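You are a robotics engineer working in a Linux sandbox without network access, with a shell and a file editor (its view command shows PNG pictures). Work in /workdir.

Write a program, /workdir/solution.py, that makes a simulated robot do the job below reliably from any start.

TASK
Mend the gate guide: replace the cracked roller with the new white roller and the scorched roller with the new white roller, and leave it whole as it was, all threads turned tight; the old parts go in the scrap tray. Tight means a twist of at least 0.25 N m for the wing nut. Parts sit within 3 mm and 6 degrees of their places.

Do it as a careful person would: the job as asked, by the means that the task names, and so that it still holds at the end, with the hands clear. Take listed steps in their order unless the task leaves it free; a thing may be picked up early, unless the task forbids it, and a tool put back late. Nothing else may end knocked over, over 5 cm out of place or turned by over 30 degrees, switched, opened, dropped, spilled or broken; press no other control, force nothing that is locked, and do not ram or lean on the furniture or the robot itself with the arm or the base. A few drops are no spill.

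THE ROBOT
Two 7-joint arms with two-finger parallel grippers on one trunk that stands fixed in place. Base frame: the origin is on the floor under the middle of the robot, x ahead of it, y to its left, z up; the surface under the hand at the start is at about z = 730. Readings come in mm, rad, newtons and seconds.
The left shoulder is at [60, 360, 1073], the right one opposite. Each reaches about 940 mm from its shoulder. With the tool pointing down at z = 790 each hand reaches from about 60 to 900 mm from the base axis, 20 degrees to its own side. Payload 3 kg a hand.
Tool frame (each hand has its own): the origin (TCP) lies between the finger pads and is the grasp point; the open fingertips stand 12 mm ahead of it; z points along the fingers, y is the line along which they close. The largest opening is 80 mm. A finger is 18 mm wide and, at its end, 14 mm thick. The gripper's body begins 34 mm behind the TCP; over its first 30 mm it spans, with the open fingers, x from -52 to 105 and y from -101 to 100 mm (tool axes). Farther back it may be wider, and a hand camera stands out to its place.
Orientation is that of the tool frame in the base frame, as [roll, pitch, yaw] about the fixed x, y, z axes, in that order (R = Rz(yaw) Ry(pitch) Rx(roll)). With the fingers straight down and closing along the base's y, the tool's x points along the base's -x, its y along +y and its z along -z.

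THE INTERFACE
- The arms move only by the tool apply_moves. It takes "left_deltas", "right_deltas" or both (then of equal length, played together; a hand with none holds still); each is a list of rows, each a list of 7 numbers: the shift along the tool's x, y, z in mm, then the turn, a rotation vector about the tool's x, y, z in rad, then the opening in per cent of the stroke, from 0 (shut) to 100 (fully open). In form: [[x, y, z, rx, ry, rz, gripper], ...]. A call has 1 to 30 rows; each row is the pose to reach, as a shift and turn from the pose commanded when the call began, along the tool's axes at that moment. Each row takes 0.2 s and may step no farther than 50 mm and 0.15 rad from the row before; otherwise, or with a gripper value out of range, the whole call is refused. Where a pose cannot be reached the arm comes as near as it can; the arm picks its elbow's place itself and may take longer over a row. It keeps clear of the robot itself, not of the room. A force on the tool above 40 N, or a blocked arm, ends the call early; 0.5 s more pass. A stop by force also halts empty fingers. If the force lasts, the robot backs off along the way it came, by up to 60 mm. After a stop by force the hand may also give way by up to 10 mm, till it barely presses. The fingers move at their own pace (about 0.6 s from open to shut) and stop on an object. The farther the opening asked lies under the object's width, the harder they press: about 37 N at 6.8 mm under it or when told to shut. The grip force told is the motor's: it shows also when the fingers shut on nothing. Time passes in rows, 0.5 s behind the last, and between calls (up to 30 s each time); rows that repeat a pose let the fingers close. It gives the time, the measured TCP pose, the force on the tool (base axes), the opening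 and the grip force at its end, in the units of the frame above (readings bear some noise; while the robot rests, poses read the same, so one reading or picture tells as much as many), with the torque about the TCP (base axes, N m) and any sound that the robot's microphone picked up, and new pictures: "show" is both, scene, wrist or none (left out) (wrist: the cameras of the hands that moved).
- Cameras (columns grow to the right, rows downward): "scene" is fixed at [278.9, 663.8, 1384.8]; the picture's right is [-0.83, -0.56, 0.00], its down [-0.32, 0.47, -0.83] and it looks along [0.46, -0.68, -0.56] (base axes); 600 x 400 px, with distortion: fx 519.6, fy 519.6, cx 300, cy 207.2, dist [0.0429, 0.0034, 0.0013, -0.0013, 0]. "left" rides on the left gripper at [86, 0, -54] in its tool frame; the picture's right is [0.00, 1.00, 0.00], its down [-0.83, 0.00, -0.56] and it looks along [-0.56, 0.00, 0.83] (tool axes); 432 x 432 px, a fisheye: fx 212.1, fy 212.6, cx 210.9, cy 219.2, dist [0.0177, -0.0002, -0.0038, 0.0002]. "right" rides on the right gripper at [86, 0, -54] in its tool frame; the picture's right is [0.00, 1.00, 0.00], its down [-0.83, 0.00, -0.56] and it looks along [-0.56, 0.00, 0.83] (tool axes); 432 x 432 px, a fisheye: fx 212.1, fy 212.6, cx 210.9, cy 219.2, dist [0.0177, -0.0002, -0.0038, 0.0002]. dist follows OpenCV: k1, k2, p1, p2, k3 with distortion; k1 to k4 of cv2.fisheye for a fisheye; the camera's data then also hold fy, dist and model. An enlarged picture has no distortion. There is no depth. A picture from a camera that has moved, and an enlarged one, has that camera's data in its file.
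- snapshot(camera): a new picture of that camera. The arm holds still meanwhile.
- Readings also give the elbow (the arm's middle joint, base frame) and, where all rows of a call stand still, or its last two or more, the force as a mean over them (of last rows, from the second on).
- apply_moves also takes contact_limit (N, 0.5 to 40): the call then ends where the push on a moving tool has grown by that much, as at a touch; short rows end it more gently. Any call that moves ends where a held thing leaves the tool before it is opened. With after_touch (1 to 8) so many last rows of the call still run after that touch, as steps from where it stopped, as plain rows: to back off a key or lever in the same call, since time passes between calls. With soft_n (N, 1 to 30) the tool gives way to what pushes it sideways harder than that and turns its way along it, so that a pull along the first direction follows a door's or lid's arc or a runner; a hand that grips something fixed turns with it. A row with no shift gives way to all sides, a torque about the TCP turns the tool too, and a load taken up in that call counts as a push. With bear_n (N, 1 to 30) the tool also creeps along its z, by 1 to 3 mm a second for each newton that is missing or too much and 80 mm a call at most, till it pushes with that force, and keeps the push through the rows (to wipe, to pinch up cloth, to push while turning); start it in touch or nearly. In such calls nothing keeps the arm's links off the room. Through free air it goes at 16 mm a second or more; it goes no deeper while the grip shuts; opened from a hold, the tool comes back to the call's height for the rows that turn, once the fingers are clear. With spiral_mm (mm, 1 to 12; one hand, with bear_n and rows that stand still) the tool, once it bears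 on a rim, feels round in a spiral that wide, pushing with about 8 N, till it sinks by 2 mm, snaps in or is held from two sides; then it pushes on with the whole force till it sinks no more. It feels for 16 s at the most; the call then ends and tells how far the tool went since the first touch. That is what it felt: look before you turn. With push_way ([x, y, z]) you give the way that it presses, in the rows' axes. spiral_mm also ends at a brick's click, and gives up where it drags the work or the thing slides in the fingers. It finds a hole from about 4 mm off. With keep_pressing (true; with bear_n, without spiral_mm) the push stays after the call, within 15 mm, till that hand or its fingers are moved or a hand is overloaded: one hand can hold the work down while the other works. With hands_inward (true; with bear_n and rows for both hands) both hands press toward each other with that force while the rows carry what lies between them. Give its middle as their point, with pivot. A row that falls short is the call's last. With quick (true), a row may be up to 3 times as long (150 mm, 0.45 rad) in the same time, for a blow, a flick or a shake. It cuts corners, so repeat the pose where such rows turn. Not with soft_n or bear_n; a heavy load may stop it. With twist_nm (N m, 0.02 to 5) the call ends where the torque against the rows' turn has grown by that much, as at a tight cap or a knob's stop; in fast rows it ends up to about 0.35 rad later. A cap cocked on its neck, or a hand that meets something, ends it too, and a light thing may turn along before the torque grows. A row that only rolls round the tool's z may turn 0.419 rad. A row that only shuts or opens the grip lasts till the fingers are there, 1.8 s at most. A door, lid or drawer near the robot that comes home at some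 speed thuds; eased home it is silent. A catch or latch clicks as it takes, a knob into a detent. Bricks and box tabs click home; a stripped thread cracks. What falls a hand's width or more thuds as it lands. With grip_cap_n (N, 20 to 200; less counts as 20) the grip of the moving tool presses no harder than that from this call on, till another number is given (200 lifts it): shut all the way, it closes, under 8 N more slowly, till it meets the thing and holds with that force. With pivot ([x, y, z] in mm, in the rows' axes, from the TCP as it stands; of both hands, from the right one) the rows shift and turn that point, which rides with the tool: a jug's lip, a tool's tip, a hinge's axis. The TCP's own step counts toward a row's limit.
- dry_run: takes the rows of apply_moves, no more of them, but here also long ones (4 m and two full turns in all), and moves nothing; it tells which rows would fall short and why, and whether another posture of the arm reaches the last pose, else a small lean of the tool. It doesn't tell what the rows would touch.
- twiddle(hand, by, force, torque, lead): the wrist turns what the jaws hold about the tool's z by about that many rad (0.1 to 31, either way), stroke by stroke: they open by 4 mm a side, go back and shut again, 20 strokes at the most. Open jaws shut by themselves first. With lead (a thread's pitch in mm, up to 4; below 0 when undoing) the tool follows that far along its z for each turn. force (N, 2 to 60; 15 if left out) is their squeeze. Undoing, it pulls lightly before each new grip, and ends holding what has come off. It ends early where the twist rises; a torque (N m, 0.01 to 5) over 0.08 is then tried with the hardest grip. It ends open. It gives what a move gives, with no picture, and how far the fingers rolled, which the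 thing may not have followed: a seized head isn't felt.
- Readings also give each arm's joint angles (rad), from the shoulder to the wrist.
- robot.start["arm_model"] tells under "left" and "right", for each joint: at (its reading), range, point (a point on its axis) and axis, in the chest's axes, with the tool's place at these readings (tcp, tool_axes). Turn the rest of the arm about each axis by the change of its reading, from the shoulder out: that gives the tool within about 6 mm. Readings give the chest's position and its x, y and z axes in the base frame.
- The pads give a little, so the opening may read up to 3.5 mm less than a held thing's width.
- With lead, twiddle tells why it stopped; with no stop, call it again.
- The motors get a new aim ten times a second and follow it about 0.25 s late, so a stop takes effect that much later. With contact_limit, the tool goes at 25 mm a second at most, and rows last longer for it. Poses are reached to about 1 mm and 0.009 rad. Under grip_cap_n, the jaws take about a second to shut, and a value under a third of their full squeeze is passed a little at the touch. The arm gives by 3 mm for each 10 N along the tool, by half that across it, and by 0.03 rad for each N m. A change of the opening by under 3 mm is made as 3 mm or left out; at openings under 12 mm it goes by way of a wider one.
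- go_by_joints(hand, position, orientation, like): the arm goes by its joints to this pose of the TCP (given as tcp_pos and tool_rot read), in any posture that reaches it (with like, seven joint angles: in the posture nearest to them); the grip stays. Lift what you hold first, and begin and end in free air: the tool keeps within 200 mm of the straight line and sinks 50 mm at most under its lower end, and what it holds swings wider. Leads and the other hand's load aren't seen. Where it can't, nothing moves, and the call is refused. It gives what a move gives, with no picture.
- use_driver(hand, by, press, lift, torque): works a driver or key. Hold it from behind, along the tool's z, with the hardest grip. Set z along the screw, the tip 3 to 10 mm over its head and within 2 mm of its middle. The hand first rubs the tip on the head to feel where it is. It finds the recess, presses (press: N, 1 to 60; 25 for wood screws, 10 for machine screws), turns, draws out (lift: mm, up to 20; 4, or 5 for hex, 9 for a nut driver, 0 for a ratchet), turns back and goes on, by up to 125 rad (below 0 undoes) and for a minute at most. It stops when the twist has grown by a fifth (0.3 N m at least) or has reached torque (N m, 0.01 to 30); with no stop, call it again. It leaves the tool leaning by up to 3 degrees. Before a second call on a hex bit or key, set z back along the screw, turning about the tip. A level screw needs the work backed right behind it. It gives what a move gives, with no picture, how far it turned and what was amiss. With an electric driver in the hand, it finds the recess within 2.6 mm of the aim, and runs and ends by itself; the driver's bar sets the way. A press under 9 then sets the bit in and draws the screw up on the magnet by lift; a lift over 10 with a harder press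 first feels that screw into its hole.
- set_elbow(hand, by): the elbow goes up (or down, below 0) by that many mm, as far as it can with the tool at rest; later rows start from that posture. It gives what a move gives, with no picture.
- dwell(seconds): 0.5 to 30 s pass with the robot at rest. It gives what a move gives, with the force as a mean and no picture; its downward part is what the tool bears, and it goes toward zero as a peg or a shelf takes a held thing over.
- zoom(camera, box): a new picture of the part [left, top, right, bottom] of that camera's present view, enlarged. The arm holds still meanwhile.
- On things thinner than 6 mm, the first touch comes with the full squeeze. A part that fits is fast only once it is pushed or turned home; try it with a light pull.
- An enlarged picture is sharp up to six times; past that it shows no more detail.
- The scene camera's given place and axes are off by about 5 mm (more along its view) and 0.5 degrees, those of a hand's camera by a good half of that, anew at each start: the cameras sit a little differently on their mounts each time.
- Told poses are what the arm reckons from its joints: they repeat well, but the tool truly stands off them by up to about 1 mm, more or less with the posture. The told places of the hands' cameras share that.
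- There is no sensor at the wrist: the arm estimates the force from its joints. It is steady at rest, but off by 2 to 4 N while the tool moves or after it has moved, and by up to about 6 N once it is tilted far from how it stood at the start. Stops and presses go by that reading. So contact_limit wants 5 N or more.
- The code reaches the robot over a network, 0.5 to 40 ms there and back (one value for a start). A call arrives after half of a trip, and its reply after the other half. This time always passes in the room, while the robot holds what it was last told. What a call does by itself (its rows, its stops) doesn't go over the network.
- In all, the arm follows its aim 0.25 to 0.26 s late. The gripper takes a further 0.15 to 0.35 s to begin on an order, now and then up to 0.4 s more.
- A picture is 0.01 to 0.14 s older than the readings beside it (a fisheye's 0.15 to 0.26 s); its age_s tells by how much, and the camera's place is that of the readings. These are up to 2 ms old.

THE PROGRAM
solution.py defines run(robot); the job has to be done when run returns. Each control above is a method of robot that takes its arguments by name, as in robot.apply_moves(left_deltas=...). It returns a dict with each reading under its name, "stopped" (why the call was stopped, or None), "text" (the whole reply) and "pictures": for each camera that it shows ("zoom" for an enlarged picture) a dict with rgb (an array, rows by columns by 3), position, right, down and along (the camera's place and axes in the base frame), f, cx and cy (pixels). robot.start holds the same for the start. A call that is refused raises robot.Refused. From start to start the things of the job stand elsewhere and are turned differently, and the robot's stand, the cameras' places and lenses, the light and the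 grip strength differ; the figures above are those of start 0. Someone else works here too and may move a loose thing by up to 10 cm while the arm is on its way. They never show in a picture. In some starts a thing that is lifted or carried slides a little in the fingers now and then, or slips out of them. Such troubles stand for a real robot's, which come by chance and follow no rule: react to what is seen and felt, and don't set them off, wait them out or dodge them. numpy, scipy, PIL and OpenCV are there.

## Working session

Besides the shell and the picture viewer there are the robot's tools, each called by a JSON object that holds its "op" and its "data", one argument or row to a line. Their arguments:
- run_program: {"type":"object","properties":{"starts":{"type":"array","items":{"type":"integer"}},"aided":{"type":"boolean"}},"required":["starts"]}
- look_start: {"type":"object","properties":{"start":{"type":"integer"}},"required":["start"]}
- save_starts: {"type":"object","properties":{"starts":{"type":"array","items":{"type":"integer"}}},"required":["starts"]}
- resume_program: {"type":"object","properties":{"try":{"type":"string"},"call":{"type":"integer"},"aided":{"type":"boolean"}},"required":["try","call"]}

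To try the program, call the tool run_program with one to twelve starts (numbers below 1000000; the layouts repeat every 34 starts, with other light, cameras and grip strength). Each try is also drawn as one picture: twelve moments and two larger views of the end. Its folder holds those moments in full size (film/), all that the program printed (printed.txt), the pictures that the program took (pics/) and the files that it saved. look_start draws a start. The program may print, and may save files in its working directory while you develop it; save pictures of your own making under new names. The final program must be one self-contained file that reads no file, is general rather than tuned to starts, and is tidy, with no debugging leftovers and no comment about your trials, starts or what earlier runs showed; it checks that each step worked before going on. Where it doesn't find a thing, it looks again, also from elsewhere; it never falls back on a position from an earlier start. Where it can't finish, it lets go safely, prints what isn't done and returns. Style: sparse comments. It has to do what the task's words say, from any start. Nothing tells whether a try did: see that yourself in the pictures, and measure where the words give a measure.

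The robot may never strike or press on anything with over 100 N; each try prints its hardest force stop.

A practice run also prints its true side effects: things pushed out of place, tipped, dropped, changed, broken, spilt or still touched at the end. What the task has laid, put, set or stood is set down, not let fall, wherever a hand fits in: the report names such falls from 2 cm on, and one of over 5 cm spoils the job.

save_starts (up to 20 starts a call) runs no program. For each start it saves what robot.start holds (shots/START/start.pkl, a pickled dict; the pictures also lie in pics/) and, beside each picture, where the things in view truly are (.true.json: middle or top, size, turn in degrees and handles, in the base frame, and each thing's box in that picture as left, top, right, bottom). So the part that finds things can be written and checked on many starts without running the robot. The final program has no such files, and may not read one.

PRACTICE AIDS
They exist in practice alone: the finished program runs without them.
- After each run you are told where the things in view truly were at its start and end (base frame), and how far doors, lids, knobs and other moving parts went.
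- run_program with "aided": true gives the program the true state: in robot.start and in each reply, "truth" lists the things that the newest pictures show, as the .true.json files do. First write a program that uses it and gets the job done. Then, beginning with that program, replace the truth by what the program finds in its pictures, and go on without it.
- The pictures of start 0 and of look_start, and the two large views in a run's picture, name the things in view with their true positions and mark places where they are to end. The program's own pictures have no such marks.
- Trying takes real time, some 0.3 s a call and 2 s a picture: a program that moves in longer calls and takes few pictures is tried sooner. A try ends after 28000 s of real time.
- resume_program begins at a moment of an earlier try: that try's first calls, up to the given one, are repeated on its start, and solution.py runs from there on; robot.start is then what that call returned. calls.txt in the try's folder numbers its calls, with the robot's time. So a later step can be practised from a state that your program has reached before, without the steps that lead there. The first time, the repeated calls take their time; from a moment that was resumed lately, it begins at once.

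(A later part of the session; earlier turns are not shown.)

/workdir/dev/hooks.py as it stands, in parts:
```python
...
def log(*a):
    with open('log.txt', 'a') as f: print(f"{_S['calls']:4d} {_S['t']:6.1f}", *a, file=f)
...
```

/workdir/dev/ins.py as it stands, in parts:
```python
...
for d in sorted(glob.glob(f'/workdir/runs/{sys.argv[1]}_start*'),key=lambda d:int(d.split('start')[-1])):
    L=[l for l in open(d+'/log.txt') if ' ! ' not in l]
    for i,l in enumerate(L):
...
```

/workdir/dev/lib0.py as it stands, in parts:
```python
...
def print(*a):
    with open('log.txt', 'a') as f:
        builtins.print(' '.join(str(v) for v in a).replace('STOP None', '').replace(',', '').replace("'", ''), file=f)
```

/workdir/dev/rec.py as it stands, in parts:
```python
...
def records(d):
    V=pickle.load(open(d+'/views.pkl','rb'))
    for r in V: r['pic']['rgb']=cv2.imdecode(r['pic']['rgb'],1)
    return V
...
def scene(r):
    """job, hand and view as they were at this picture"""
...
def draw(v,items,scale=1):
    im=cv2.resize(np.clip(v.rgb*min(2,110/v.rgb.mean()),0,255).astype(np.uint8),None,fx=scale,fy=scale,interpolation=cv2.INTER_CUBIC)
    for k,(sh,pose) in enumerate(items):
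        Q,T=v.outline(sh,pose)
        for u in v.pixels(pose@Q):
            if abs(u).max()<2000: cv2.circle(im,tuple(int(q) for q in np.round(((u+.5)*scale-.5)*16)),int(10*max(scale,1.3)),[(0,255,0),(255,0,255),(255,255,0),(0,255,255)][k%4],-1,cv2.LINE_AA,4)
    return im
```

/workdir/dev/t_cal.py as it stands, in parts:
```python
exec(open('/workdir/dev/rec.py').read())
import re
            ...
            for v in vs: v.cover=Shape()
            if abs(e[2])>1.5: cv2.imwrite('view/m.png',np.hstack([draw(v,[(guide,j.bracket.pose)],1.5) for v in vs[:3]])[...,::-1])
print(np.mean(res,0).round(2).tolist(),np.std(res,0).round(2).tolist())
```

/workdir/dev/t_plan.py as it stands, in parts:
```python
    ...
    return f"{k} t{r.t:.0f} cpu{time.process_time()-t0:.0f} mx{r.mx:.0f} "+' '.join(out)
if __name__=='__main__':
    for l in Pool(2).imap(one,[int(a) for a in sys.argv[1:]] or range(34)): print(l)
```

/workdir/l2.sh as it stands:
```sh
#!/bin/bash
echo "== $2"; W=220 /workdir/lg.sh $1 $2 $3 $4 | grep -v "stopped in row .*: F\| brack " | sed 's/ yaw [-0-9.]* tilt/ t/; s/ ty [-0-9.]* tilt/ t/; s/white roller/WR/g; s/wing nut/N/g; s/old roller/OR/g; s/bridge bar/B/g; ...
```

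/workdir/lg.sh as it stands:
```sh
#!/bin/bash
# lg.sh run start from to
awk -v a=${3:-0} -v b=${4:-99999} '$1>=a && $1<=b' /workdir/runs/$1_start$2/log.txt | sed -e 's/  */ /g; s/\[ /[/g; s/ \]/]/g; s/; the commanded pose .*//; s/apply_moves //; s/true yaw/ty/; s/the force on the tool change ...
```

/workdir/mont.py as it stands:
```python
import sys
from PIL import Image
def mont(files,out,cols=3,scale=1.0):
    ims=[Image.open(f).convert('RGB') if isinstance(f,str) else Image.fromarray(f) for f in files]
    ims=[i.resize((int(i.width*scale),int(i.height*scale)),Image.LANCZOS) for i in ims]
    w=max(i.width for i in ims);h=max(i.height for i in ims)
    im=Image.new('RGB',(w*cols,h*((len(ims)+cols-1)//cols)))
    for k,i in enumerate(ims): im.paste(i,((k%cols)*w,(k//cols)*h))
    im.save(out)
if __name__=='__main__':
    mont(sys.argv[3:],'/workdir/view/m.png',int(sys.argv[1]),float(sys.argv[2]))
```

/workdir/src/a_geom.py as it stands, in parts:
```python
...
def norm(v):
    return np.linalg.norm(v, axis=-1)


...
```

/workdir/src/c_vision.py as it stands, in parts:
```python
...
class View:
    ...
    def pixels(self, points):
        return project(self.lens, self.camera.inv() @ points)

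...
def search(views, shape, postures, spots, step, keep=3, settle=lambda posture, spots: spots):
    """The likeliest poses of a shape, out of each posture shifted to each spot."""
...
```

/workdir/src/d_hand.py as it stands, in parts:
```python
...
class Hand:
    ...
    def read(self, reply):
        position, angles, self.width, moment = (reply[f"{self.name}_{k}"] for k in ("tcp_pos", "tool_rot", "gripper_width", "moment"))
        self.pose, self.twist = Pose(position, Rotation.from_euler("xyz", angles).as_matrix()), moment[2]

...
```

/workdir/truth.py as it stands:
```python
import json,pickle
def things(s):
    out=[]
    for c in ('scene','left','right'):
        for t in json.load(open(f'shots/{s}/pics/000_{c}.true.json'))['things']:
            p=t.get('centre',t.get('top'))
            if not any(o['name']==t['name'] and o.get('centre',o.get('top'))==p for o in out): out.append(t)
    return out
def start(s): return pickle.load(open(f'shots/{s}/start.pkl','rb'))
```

{"op": "run_program", "data": {
  "starts": [20,22,23,24,25,26,27,28],
  "aided": true
}}

```text
start 20: the program ran to its end; ended at 446 s after 205 calls; force stops 0; side effects: none; picture: runs/020_start20/film.png
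truly, at the start (base frame, mm): guide bracket middle [671.0, 24.0, 794.0], turned -43.0 degrees; white roller middle [738.0, -132.0, 768.0], turned 26.0 degrees; white roller middle [773.0, -340.0, 768.0], turned -170.0 degrees; bridge bar middle [671.0, 24.0, 827.0], turned -43.0 degrees; wing nut middle [633.0, 59.0, 844.0], turned -43.0 degrees; wing nut middle [709.0, -12.0, 844.0], turned -43.0 degrees; cracked roller middle [633.0, 59.0, 794.0], turned -43.0 degrees; scorched roller middle [709.0, -12.0, 794.0], turned -43.0 degrees; scrap tray top [793.0, 230.0, 746.0], turned -90.0 degrees
truly, at the end (base frame, mm): guide bracket middle [668.0, 20.0, 794.0], turned -49.0 degrees; white roller middle [738.0, -132.0, 768.0], turned 26.0 degrees; white roller middle [773.0, -340.0, 768.0], turned -170.0 degrees; bridge bar middle [668.0, 20.0, 827.0], turned -49.0 degrees; wing nut middle [554.0, -39.0, 754.0], turned 5.0 degrees; wing nut middle [675.0, -93.0, 751.0], turned 168.0 degrees; cracked roller middle [634.0, 59.0, 794.0], turned -49.0 degrees; scorched roller middle [702.0, -20.0, 794.0], turned -50.0 degrees; scrap tray top [781.0, 264.0, 746.0], turned -106.0 degrees; cloth middle [552.0, -611.0, 741.0], its own corners [[579.0, -651.0, 731.0], [613.0, -552.0, 731.0], [476.0, -530.0, 731.0], [487.0, -671.0, 733.0]], 54% lying open
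the wing nut slipped out of the fingers
the wing nut slipped out of the fingers
Stopped: no hand can take the wing nut where it lies. Not done: take off the second wing nut, take off the bar, replace the cracked roller, replace the scorched roller, put the bar back, screw the first wing nut tight, screw the second wing nut tight, check the scrap tray.

start 22: the program ran to its end; ended at 1157 s after 553 calls; force stops 0; side effects: none; picture: runs/020_start22/film.png
truly, at the start (base frame, mm): guide bracket middle [743.0, -29.0, 794.0], turned -79.0 degrees; white roller middle [907.0, -160.0, 768.0], turned -75.0 degrees; white roller middle [760.0, -314.0, 768.0], turned 53.0 degrees; bridge bar middle [743.0, -29.0, 827.0], turned -79.0 degrees; wing nut middle [733.0, 23.0, 844.0], turned -79.0 degrees; wing nut middle [752.0, -80.0, 844.0], turned -79.0 degrees; cracked roller middle [733.0, 23.0, 794.0], turned -79.0 degrees; scorched roller middle [752.0, -80.0, 794.0], turned -79.0 degrees; scrap tray top [829.0, 202.0, 746.0], turned -91.0 degrees; brown job board middle [744.0, -67.0, 736.0], turned -91.0 degrees
truly, at the end (base frame, mm): guide bracket middle [743.0, -28.0, 794.0], turned -79.0 degrees; white roller middle [734.0, 23.0, 794.0], turned -109.0 degrees; white roller middle [754.0, -79.0, 794.0], turned 77.0 degrees; bridge bar middle [744.0, -28.0, 827.0], turned -79.0 degrees; wing nut middle [734.0, 23.0, 844.0], turned -179.0 degrees; wing nut middle [753.0, -79.0, 844.0], turned 172.0 degrees; cracked roller middle [816.0, 244.0, 772.0], turned -67.0 degrees; scorched roller middle [829.0, 161.0, 772.0], turned -90.0 degrees; scrap tray top [829.0, 202.0, 746.0], turned -91.0 degrees; cloth middle [602.0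, -661.0, 741.0], its own corners [[629.0, -701.0, 731.0], [663.0, -602.0, 731.0], [526.0, -580.0, 731.0], [537.0, -721.0, 733.0]], 54% lying open
the white roller slipped out of the fingers
the wing nut slipped out of the fingers
The gate guide is mended and the old rollers are in the scrap tray.

start 23: the program ran to its end; ended at 697 s after 251 calls; force stops 0; side effects: none; picture: runs/020_start23/film.png
truly, at the start (base frame, mm): guide bracket middle [680.0, 21.0, 794.0], turned -84.0 degrees; white roller middle [799.0, -65.0, 768.0], turned 11.0 degrees; white roller middle [760.0, -227.0, 768.0], turned -70.0 degrees; bridge bar middle [680.0, 21.0, 827.0], turned -84.0 degrees; wing nut middle [674.0, 73.0, 844.0], turned -84.0 degrees; wing nut middle [685.0, -30.0, 844.0], turned -84.0 degrees; cracked roller middle [674.0, 73.0, 794.0], turned -84.0 degrees; scorched roller middle [685.0, -30.0, 794.0], turned -84.0 degrees; scrap tray top [823.0, 331.0, 746.0], turned -90.0 degrees; brown job board middle [742.0, 62.0, 736.0], turned -90.0 degrees; scrap tray middle [823.0, 331.0, 756.0], turned -90.0 degrees; cloth middle [602.0, -511.0, 741.0], its own corners [[629.0, -551.0, 731.0], [663.0, -452.0, 731.0], [526.0, -430.0, 731.0], [537.0, -571.0, 733.0]], 54% lying open
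truly, at the end (base frame, mm): guide bracket middle [679.0, 21.0, 794.0], turned -84.0 degrees; white roller middle [799.0, -65.0, 768.0], turned 11.0 degrees; white roller middle [760.0, -227.0, 768.0], turned -70.0 degrees; bridge bar middle [679.0, 21.0, 827.0], turned -84.0 degrees; wing nut middle [660.0, 202.0, 754.0], turned -45.0 degrees; wing nut middle [675.0, -46.0, 844.0], turned -153.0 degrees; cracked roller middle [674.0, 73.0, 794.0], turned -84.0 degrees; scorched roller middle [685.0, -31.0, 794.0], turned -84.0 degrees; scrap tray top [823.0, 331.0, 746.0], turned -90.0 degrees; cloth middle [602.0, -511.0, 741.0], its own corners [[629.0, -551.0, 731.0], [663.0, -452.0, 731.0], [526.0, -430.0, 731.0], [537.0, -571.0, 733.0]], 54% lying open
the wing nut slipped out of the fingers
Stopped: the wing nut is nowhere to be seen. Not done: take off the second wing nut, take off the bar, replace the cracked roller, replace the scorched roller, put the bar back, screw the first wing nut tight, screw the second wing nut tight, check the scrap tray.

start 24: the program ran to its end; ended at 253 s after 118 calls; force stops 0; side effects: none; picture: runs/020_start24/film.png
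truly, at the start (base frame, mm): guide bracket middle [753.0, 1.0, 794.0], turned -120.0 degrees; white roller middle [689.0, -176.0, 768.0], turned -74.0 degrees; white roller middle [715.0, -326.0, 768.0], turned -1.0 degrees; bridge bar middle [753.0, 1.0, 827.0], turned -120.0 degrees; wing nut middle [779.0, 46.0, 844.0], turned -120.0 degrees; wing nut middle [726.0, -44.0, 844.0], turned -120.0 degrees; cracked roller middle [779.0, 46.0, 794.0], turned -120.0 degrees; scorched roller middle [726.0, -44.0, 794.0], turned -120.0 degrees; scrap tray top [789.0, 255.0, 746.0], turned -90.0 degrees; scrap tray middle [789.0, 255.0, 756.0], turned -90.0 degrees
truly, at the end (base frame, mm): guide bracket middle [753.0, 1.0, 794.0], turned -120.0 degrees; white roller middle [689.0, -176.0, 768.0], turned -74.0 degrees; white roller middle [715.0, -326.0, 768.0], turned -1.0 degrees; bridge bar middle [753.0, 1.0, 827.0], turned -120.0 degrees; wing nut middle [613.0, -8.0, 751.0], turned -123.0 degrees; wing nut middle [726.0, -44.0, 844.0], turned -120.0 degrees; cracked roller middle [779.0, 46.0, 794.0], turned -120.0 degrees; scorched roller middle [726.0, -44.0, 794.0], turned -120.0 degrees; scrap tray top [789.0, 255.0, 746.0], turned -90.0 degrees; cloth middle [552.0, -561.0, 741.0], its own corners [[579.0, -601.0, 731.0], [613.0, -502.0, 731.0], [476.0, -480.0, 731.0], [487.0, -621.0, 733.0]], 54% lying open
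the wing nut slipped out of the fingers
Stopped: no hand can take the wing nut where it lies. Not done: take off the first wing nut, take off the second wing nut, take off the bar, replace the cracked roller, replace the scorched roller, put the bar back, screw the first wing nut tight, screw the second wing nut tight, check the scrap tray.

start 25: the program ran to its end; ended at 783 s after 379 calls; force stops 0; side effects: none; picture: runs/020_start25/film.png
truly, at the start (base frame, mm): guide bracket middle [677.0, 97.0, 794.0], turned -123.0 degrees; white roller middle [810.0, 36.0, 768.0], turned 115.0 degrees; white roller middle [832.0, -187.0, 768.0], turned -116.0 degrees; bridge bar middle [677.0, 97.0, 827.0], turned -123.0 degrees; wing nut middle [705.0, 141.0, 844.0], turned -123.0 degrees; wing nut middle [649.0, 54.0, 844.0], turned -123.0 degrees; cracked roller middle [705.0, 141.0, 794.0], turned -123.0 degrees; scorched roller middle [649.0, 54.0, 794.0], turned -123.0 degrees; scrap tray top [788.0, 410.0, 746.0], turned -92.0 degrees
truly, at the end (base frame, mm): guide bracket middle [677.0, 98.0, 794.0], turned -123.0 degrees; white roller middle [705.0, 141.0, 794.0], turned 128.0 degrees; white roller middle [648.0, 54.0, 794.0], turned -94.0 degrees; bridge bar middle [676.0, 98.0, 827.0], turned -123.0 degrees; wing nut middle [665.0, 202.0, 754.0], turned -172.0 degrees; wing nut middle [529.0, 107.0, 754.0], turned 152.0 degrees; cracked roller middle [791.0, 452.0, 772.0], turned -115.0 degrees; scorched roller middle [785.0, 367.0, 772.0], turned -30.0 degrees; scrap tray top [788.0, 410.0, 746.0], turned -92.0 degrees; cloth middle [552.0, -461.0, 741.0], its own corners [[579.0, -501.0, 731.0], [613.0, -402.0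, 731.0], [476.0, -380.0, 731.0], [487.0, -521.0, 733.0]], 54% lying open; scrap tray middle [788.0, 410.0, 756.0], turned -92.0 degrees
the old roller slipped out of the fingers
the wing nut slipped out of the fingers
Stopped: no hand can take the wing nut where it lies. Not done: screw the first wing nut tight, screw the second wing nut tight, check the scrap tray.

start 26: the program ran to its end; ended at 898 s after 391 calls; force stops 0; side effects: none; picture: runs/020_start26/film.png
truly, at the start (base frame, mm): guide bracket middle [687.0, -31.0, 794.0], turned -70.0 degrees; white roller middle [813.0, -132.0, 768.0], turned -60.0 degrees; white roller middle [742.0, -372.0, 768.0], turned 89.0 degrees; bridge bar middle [687.0, -31.0, 827.0], turned -70.0 degrees; wing nut middle [669.0, 17.0, 844.0], turned -70.0 degrees; wing nut middle [705.0, -80.0, 844.0], turned -70.0 degrees; cracked roller middle [669.0, 17.0, 794.0], turned -70.0 degrees; scorched roller middle [705.0, -80.0, 794.0], turned -70.0 degrees; scrap tray top [786.0, 226.0, 746.0], turned -90.0 degrees; brown job board middle [705.0, -44.0, 736.0], turned -90.0 degrees
truly, at the end (base frame, mm): guide bracket middle [687.0, -31.0, 794.0], turned -70.0 degrees; white roller middle [669.0, 18.0, 794.0], turned 59.0 degrees; white roller middle [704.0, -80.0, 794.0], turned 116.0 degrees; bridge bar middle [629.0, -72.0, 747.0], turned -61.0 degrees; wing nut middle [544.0, -7.0, 754.0], turned 145.0 degrees; wing nut middle [584.0, -126.0, 754.0], turned -152.0 degrees; cracked roller middle [787.0, 266.0, 772.0], turned -112.0 degrees; scorched roller middle [785.0, 185.0, 772.0], turned -89.0 degrees; scrap tray top [786.0, 226.0, 746.0], turned -90.0 degrees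; cloth middle [552.0, -611.0, 741.0], its own corners [[579.0, -651.0, 731.0], [613.0, -552.0, 731.0], [476.0, -530.0, 731.0], [487.0, -671.0, 733.0]], 54% lying open
the bridge bar slipped out of the fingers
the white roller slipped out of the fingers
the white roller slipped out of the fingers
the white roller slipped out of the fingers
the white roller slipped out of the fingers
Stopped: no hand can take the bridge bar where it lies. Not done: put the bar back, screw the first wing nut tight, screw the second wing nut tight, check the scrap tray.

start 27: the program ran to its end; ended at 1175 s after 353 calls; force stops 0; side effects: none; picture: runs/020_start27/film.png
truly, at the start (base frame, mm): guide bracket middle [684.0, -20.0, 794.0], turned -99.0 degrees; white roller middle [799.0, 178.0, 768.0], turned -124.0 degrees; white roller middle [821.0, -111.0, 768.0], turned -70.0 degrees; bridge bar middle [684.0, -20.0, 827.0], turned -99.0 degrees; wing nut middle [693.0, 31.0, 844.0], turned -99.0 degrees; wing nut middle [676.0, -71.0, 844.0], turned -99.0 degrees; cracked roller middle [693.0, 31.0, 794.0], turned -99.0 degrees; scorched roller middle [676.0, -71.0, 794.0], turned -99.0 degrees; scrap tray top [760.0, 422.0, 746.0], turned -90.0 degrees; scrap tray middle [760.0, 422.0, 756.0], turned -90.0 degrees; brown job board middle [679.0, 152.0, 736.0], turned -90.0 degrees
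truly, at the end (base frame, mm): guide bracket middle [684.0, -20.0, 794.0], turned -99.0 degrees; white roller middle [799.0, 178.0, 768.0], turned -124.0 degrees; white roller middle [821.0, -111.0, 768.0], turned -70.0 degrees; bridge bar middle [632.0, -6.0, 756.0], turned -99.0 degrees; wing nut middle [593.0, 52.0, 754.0], turned -93.0 degrees; wing nut middle [579.0, -31.0, 750.0], turned -128.0 degrees; cracked roller middle [693.0, 31.0, 794.0], turned -112.0 degrees; scorched roller middle [676.0, -71.0, 794.0], turned -101.0 degrees; scrap tray top [517.0, 157.0, 746.0], turned -43.0 degrees; cloth middle [552.0, -461.0, 741.0], its own corners [[579.0, -501.0, 731.0], [613.0, -402.0, 731.0], [476.0, -380.0, 731.0], [487.0, -521.0, 733.0]], 54% lying open; scrap tray middle [517.0, 157.0, 756.0], turned -43.0 degrees
the wing nut slipped out of the fingers
the bridge bar slipped out of the fingers
Stopped: the bridge bar could not be set down. Not done: take off the bar, replace the cracked roller, replace the scorched roller, put the bar back, screw the first wing nut tight, screw the second wing nut tight, check the scrap tray.

start 28: the program ran to its end; ended at 897 s after 339 calls; force stops 0; side effects: guide worn1 was dropped, not set down; picture: runs/020_start28/film.png
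truly, at the start (base frame, mm): guide bracket middle [722.0, -186.0, 794.0], turned -60.0 degrees; white roller middle [888.0, -188.0, 768.0], turned -94.0 degrees; white roller middle [863.0, -392.0, 768.0], turned 110.0 degrees; bridge bar middle [722.0, -186.0, 827.0], turned -60.0 degrees; wing nut middle [695.0, -141.0, 844.0], turned -60.0 degrees; wing nut middle [748.0, -231.0, 844.0], turned -60.0 degrees; cracked roller middle [695.0, -141.0, 794.0], turned -60.0 degrees; scorched roller middle [748.0, -231.0, 794.0], turned -60.0 degrees; scrap tray top [844.0, 235.0, 746.0], turned -88.0 degrees; scrap tray middle [844.0, 235.0, 756.0], turned -88.0 degrees; brown job board middle [776.0, -38.0, 736.0], turned -88.0 degrees
truly, at the end (base frame, mm): guide bracket middle [722.0, -186.0, 794.0], turned -60.0 degrees; white roller middle [696.0, -141.0, 794.0], turned -60.0 degrees; white roller middle [863.0, -392.0, 768.0], turned 110.0 degrees; bridge bar middle [672.0, -309.0, 747.0], turned -73.0 degrees; wing nut middle [630.0, -26.0, 754.0], turned -105.0 degrees; wing nut middle [573.0, -338.0, 746.0], turned -23.0 degrees; cracked roller middle [844.0, 278.0, 772.0], turned -82.0 degrees; scorched roller middle [826.0, -46.0, 765.0], turned 107.0 degrees; scrap tray top [844.0, 235.0, 746.0], turned -88.0 degrees; cloth middle [652.0, -611.0, 741.0], its own corners [[679.0, -651.0, 731.0], [713.0, -552.0, 731.0], [576.0, -530.0, 731.0], [587.0, -671.0, 733.0]], 54% lying open
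the wing nut slipped out of the fingers
the bridge bar slipped out of the fingers
the old roller slipped out of the fingers
Stopped: the old roller is nowhere to be seen. Not done: replace the scorched roller, put the bar back, screw the first wing nut tight, screw the second wing nut tight, check the scrap tray.
```

```bash
cd /workdir && python3 dev/summ.py 020 | cut -c1-900; ./l2.sh 020 27 160 353 | cut -c1-130 | head -50
```

```text
20 |0 fl0.3 fl0.8 |1 u p 77:!the_held_thing_left_the_tool; u p drift[-3, -4, -6] |2 u p 184:DROP-wing_nut 194:HUNT-nut st |3 
22 |0 fl0.5 fl1.0 |1 u p |2 u p |3 p |4 p p 208:DROP-white_roller 210:!210__448.5____!_apply_moves_h 219:HUNT-roller st p |5 p p |6 p 314:short23.2 |7 p T-0.20:0.36,0.47 |8 p 412:DROP-wing_nut 423:HUNT-nut st st st st st p F0.14:0.29,0.3 T0.14:0.72,0.86 |9 |10 
23 |0 fl0.4 fl1.0 |1 u p |2 u p 145:DROP-wing_nut 155:HUNT-nut st st st st st st st st st st st st |3 win0.58
24 |0 fl-0.5 fl0.8 |1 u p 77:DROP-wing_nut 79:!79__183.4____!_apply_moves_h 87:HUNT-nut st p |2 
25 |0 fl0.3 fl0.6 |1 u p |2 u p |3 p |4 p p |5 p 228:DROP-old_roller 238:HUNT-roller st st st st st p p |6 p |7 p 357:DROP-wing_nut 359:!359__746.1____!_apply_moves_h 368:HUNT-nut st |8 
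26 |0 fl0.5 fl-1.2 |1 u p |2 u p |3 p 164:DROP-bridge_bar 174:HUNT-bar st st st st |4 p 215:short2.2 p 232:DROP-white_roller 234:!234__607.0____!_apply_moves_h 243:HUNT-roller st p |5 p p 309:DROP-white_roller 311:!311__759.3____!_apply_moves_h 320:HUNT-roller st p 340:slid[-6,1,2][0,17,0] 341:!the_held_thing_left_the_tool; p 359:!the_held_thing_left_the_tool; p |6 |7 loa0.58
27 |0 fl0.4 fl0.0 |1 u p |2 u p 146:DROP-wing_nut 148:!148__340.1____!_apply_moves_h 156:HUNT-nut st st |3 p 183:DROP-bridge_bar 185:!185__433.0____!_apply_moves_h 193:HUNT-bar st st st st st st st st st st 279:HUNT-bar st st 300:HUNT-bar st st st st p 340:short2.2 344:slid[-14,0,16][-1,-27,0] 346:slid[16,0,16][0,-9,0] 348:short39.4 |4 
28 |0 fl0.5 fl-0.8 |1 u p |2 u p 143:DROP-wing_nut 153:HUNT-nut st |3 p 172:DROP-bridge_bar 182:HUNT-bar st |4 p p |5 p 247:DROP-old_roller 257:HUNT-roller st st st st st st st st st st st st |6 win0.58
== 27
160 station v28 2 [551.9 -47.6 762.] 12 [[616.0, -52.0, 754.0], 0]
168 station v32 45 [551.9 -47.6 762.] 12 [[616.0, -52.0, 754.0], 0]
172 HUNTED v34 0.73 cpu 88 N [614.7 -51.8 755.7] t 0.7 | ERR [-1.3 0.2 1.7] t 0
172 STEP take off the bar cpu 88
178 sight v37 right 0.86 B [682.5 -19.8 826.8] t 1.8 | ERR [-1.5 0.2 -0.2] t 0
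178 pick right B 31.8 [682.3 -19.8 834.8] [-0.1 -1.8 80.4] s617 cost 0.6 to board
181 lower short -0.2 off [-0.2 0.2 -0.2] w 53.9 s617 None
183 DROP - bridge_bar [642.2 -27.3 864.4] on bracket [13.8 -38.7 121.9]
185 ! heard: thud
193 sight v39 right False 0.04 B [531.9 -47.3 747.4] t 0.0 | ERR [-100.1 -41.3 -8.6] t 42
193 HUNT B cpu 90
197 station v41 2 [531.9 -47.3 762.] 16 [[632.0, -6.0, 756.0], 42]
205 station v45 25 [531.9 -47.3 762.] 16 [[632.0, -6.0, 756.0], 42]
210 station v47 2 [472.6 13.5 762.] 16 [[632.0, -6.0, 756.0], 42]
219 station v51 2 [470.1 -266.4 762.] 16 [[632.0, -6.0, 756.0], 42]
228 station v55 2 [762.6 10.9 762.] 16 [[632.0, -6.0, 756.0], 42]
237 station v59 2 [760.1 -269.1 762.] 16 [[632.0, -6.0, 756.0], 42]
246 station v63 2 [475.2 293.5 762.] 16 [[632.0, -6.0, 756.0], 42]
254 station v67 2 [765.2 290.9 762.] 16 [[632.0, -6.0, 756.0], 42]
262 station v71 2 [477.7 573.5 762.] 16 [[632.0, -6.0, 756.0], 42]
270 station v75 2 [767.7 570.9 762.] 16 [[632.0, -6.0, 756.0], 42]
274 HUNTED v77 0.67 cpu 518 B [818.2 424.7 760.5] t 104.3 | ERR [186.2 430.7 4.5] t 42
279 sight v79 left False 0.49 B [818.2 424.7 760.5] t 104.3 | ERR [186.2 430.7 4.5] t 42
279 HUNT B cpu 519
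283 station v81 2 [818.2 424.7 762.] 16 [[632.0, -6.0, 756.0], 42]
291 station v85 25 [818.2 424.7 762.] 16 [[632.0, -6.0, 756.0], 42]
295 HUNTED v87 0.80 cpu 659 B [820. 416.7 762.4] t 60.6 | ERR [188. 422.7 6.4] t 42
300 sight v89 left False 0.53 B [820. 416.7 762.4] t 60.6 | ERR [188. 422.7 6.4] t 42
300 HUNT B cpu 660
304 station v91 2 [820. 416.7 762.] 16 [[632.0, -6.0, 756.0], 42]
312 station v95 25 [820. 416.7 762.] 16 [[632.0, -6.0, 756.0], 42]
320 station v99 2 [765.2 290.9 762.] 16 [[632.0, -6.0, 756.0], 42]
328 station v103 2 [767.7 570.9 762.] 16 [[632.0, -6.0, 756.0], 42]
332 HUNTED v105 0.67 cpu 860 B [818.1 424.3 760.8] t 104.5 | ERR [186.1 430.3 4.8] t 42
337 sight v107 left 0.60 B [822.1 421.9 750.6] t 103.2 | ERR [190.1 427.9 -5.4] t 42
337 pick left B 10.0 [820.7 421.9 764.3] [23.4 -12.7 -87.9] s646 cost 19.0 to board
340 lower short 2.2 off [0.4 -0.4 2.2] w 32.5 s646 None
344 load v108 0.70 w 2.9 slid [-13.9 0. 16.1] [-1. -27. 0.5] B [587. 174.3 836.8] t 49.5 | ERR [-45. 180.3 80.8] t 42
346 load v109 0.88 w 2.9 slid [16.1 0.2 15.9] [-0.2 -8.7 0.2] B [557.2 195.4 849.9] t 40.2 | ERR [-74.8 201.4 93.9] t 42
348 lower short 39.4 off [0.2 0.7 39.4] w 2.9 s589 B
353 END cpu 862
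```

View /workdir/runs/020_start27/film.png

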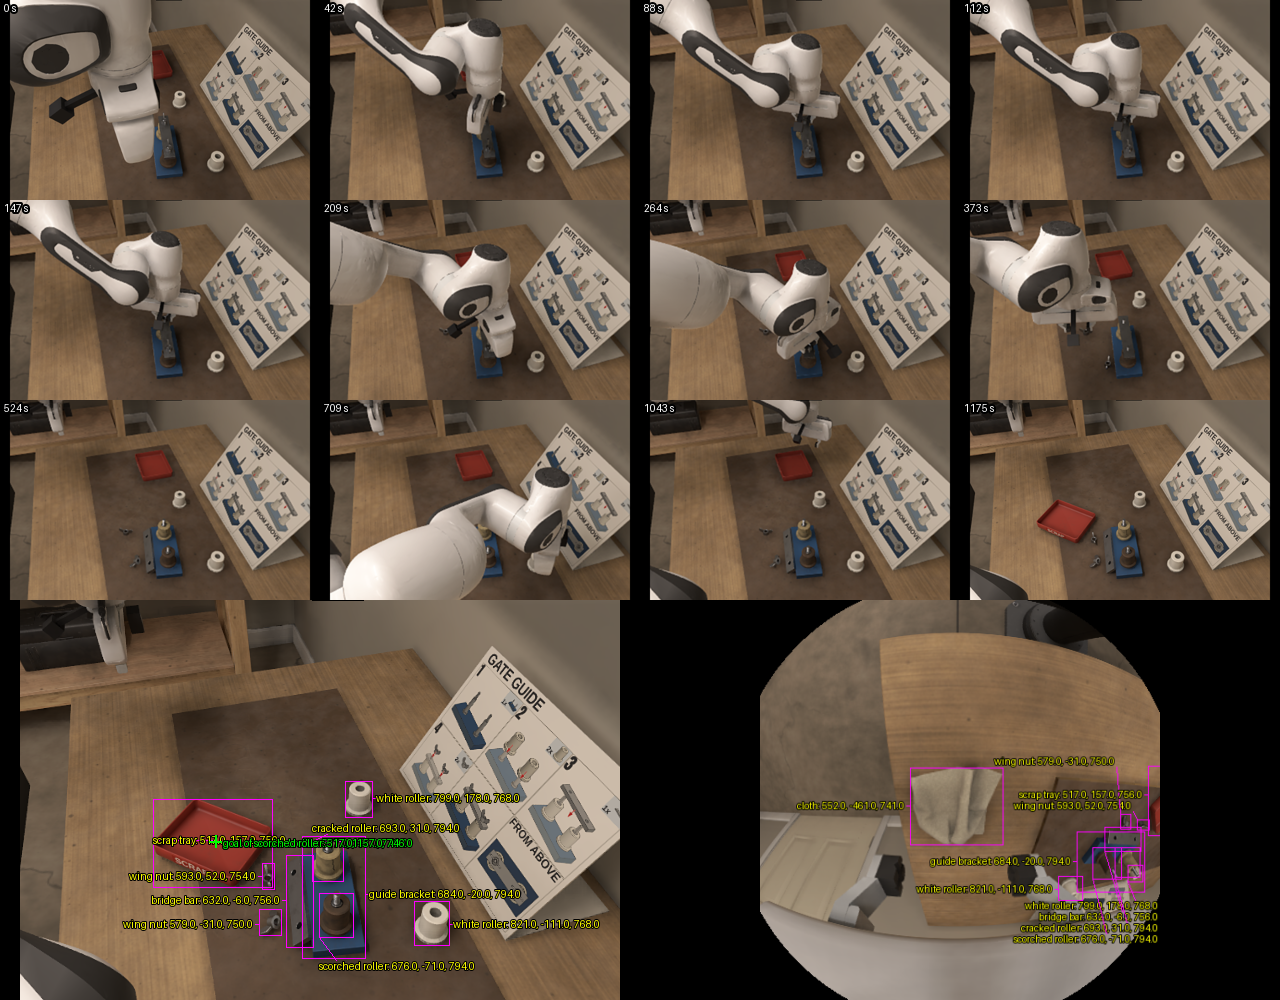

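```bash
cd /workdir && cat > dev/hunts.py <<'E'
exec(open('/workdir/dev/rec.py').read())
import re
def hunts(pattern):
    for d in sorted(glob.glob(pattern)):
        L=open(d+'/log.txt').read().split('\n');V=None;seen=set()
        for i,l in enumerate(L):
            if ' HUNT ' in l and 'bracket' not in l:
                k=int(re.search(r'station v(\d+)',next(m for m in L[i:] if 'station' in m)).group(1))
                V=V or records(d);j,h,v=scene(V[k]);th=j.things[V[k]['part']]
                key={'old roller':('cracked roller','scorched roller')}.get(th.name,(th.name,))
                c=[t for t in V[k]['truth']+V[k-1]['truth'] if t['name'] in key and 'centre' in t and all(norm(o.middle-t['centre'])>12 for o in j.things if o is not th and o.name==th.name)]
                t=min(c,key=lambda t:norm(th.middle-t['centre']))
                if tuple(t['centre']) in seen: continue
                seen.add(tuple(t['centre']))
                yield d,V,k,t
if __name__=='__main__' and sys.argv[0].endswith('hunts.py'):
    ims=[]
    for d,V,k,t in hunts(sys.argv[1]):
        print(d[5:],k,t['name'],t['centre'],t['yaw'],t['tilt'])
        j,h,v=scene(V[k]);im=draw(v,[]);u=v.pixels(np.array(t['centre']))
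        cv2.circle(im,tuple(int(q) for q in u),45,(0,255,0),1);cv2.putText(im,d[-2:]+' '+str(k),(5,20),0,.7,(255,255,0),2);ims.append(cv2.resize(im,(380,380)))
    while len(ims)%5: ims.append(ims[0]*0)
    cv2.imwrite('view/m.png',np.vstack([np.hstack(ims[i:i+5]) for i in range(0,len(ims),5)])[...,::-1])
E
python3 dev/hunts.py 'runs/020_*'
```

```text
020_start20 37 wing nut [675.0, -93.0, 751.0] 168.0 100
020_start22 47 white roller [761.0, -7.0, 788.0] -34.0 0
020_start22 99 wing nut [592.0, -130.0, 754.0] -164.0 0
020_start23 28 wing nut [675.0, -46.0, 844.0] -153.0 0
020_start24 19 wing nut [706.0, 58.0, 750.0] -108.0 120
020_start25 54 scorched roller [648.0, 54.0, 794.0] -91.0 0
020_start25 100 wing nut [665.0, 202.0, 754.0] -172.0 0
020_start26 34 bridge bar [629.0, -72.0, 747.0] -61.0 180
020_start26 58 white roller [697.0, -9.0, 788.0] -31.0 0
020_start26 81 white roller [731.0, -181.0, 765.0] -76.0 98
020_start27 28 wing nut [616.0, -52.0, 754.0] -115.0 0
020_start27 41 bridge bar [632.0, -6.0, 756.0] -99.0 42
020_start28 28 wing nut [655.0, -335.0, 754.0] 160.0 0
020_start28 37 bridge bar [672.0, -309.0, 747.0] -73.0 180
020_start28 60 scorched roller [826.0, -46.0, 765.0] 107.0 98
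```

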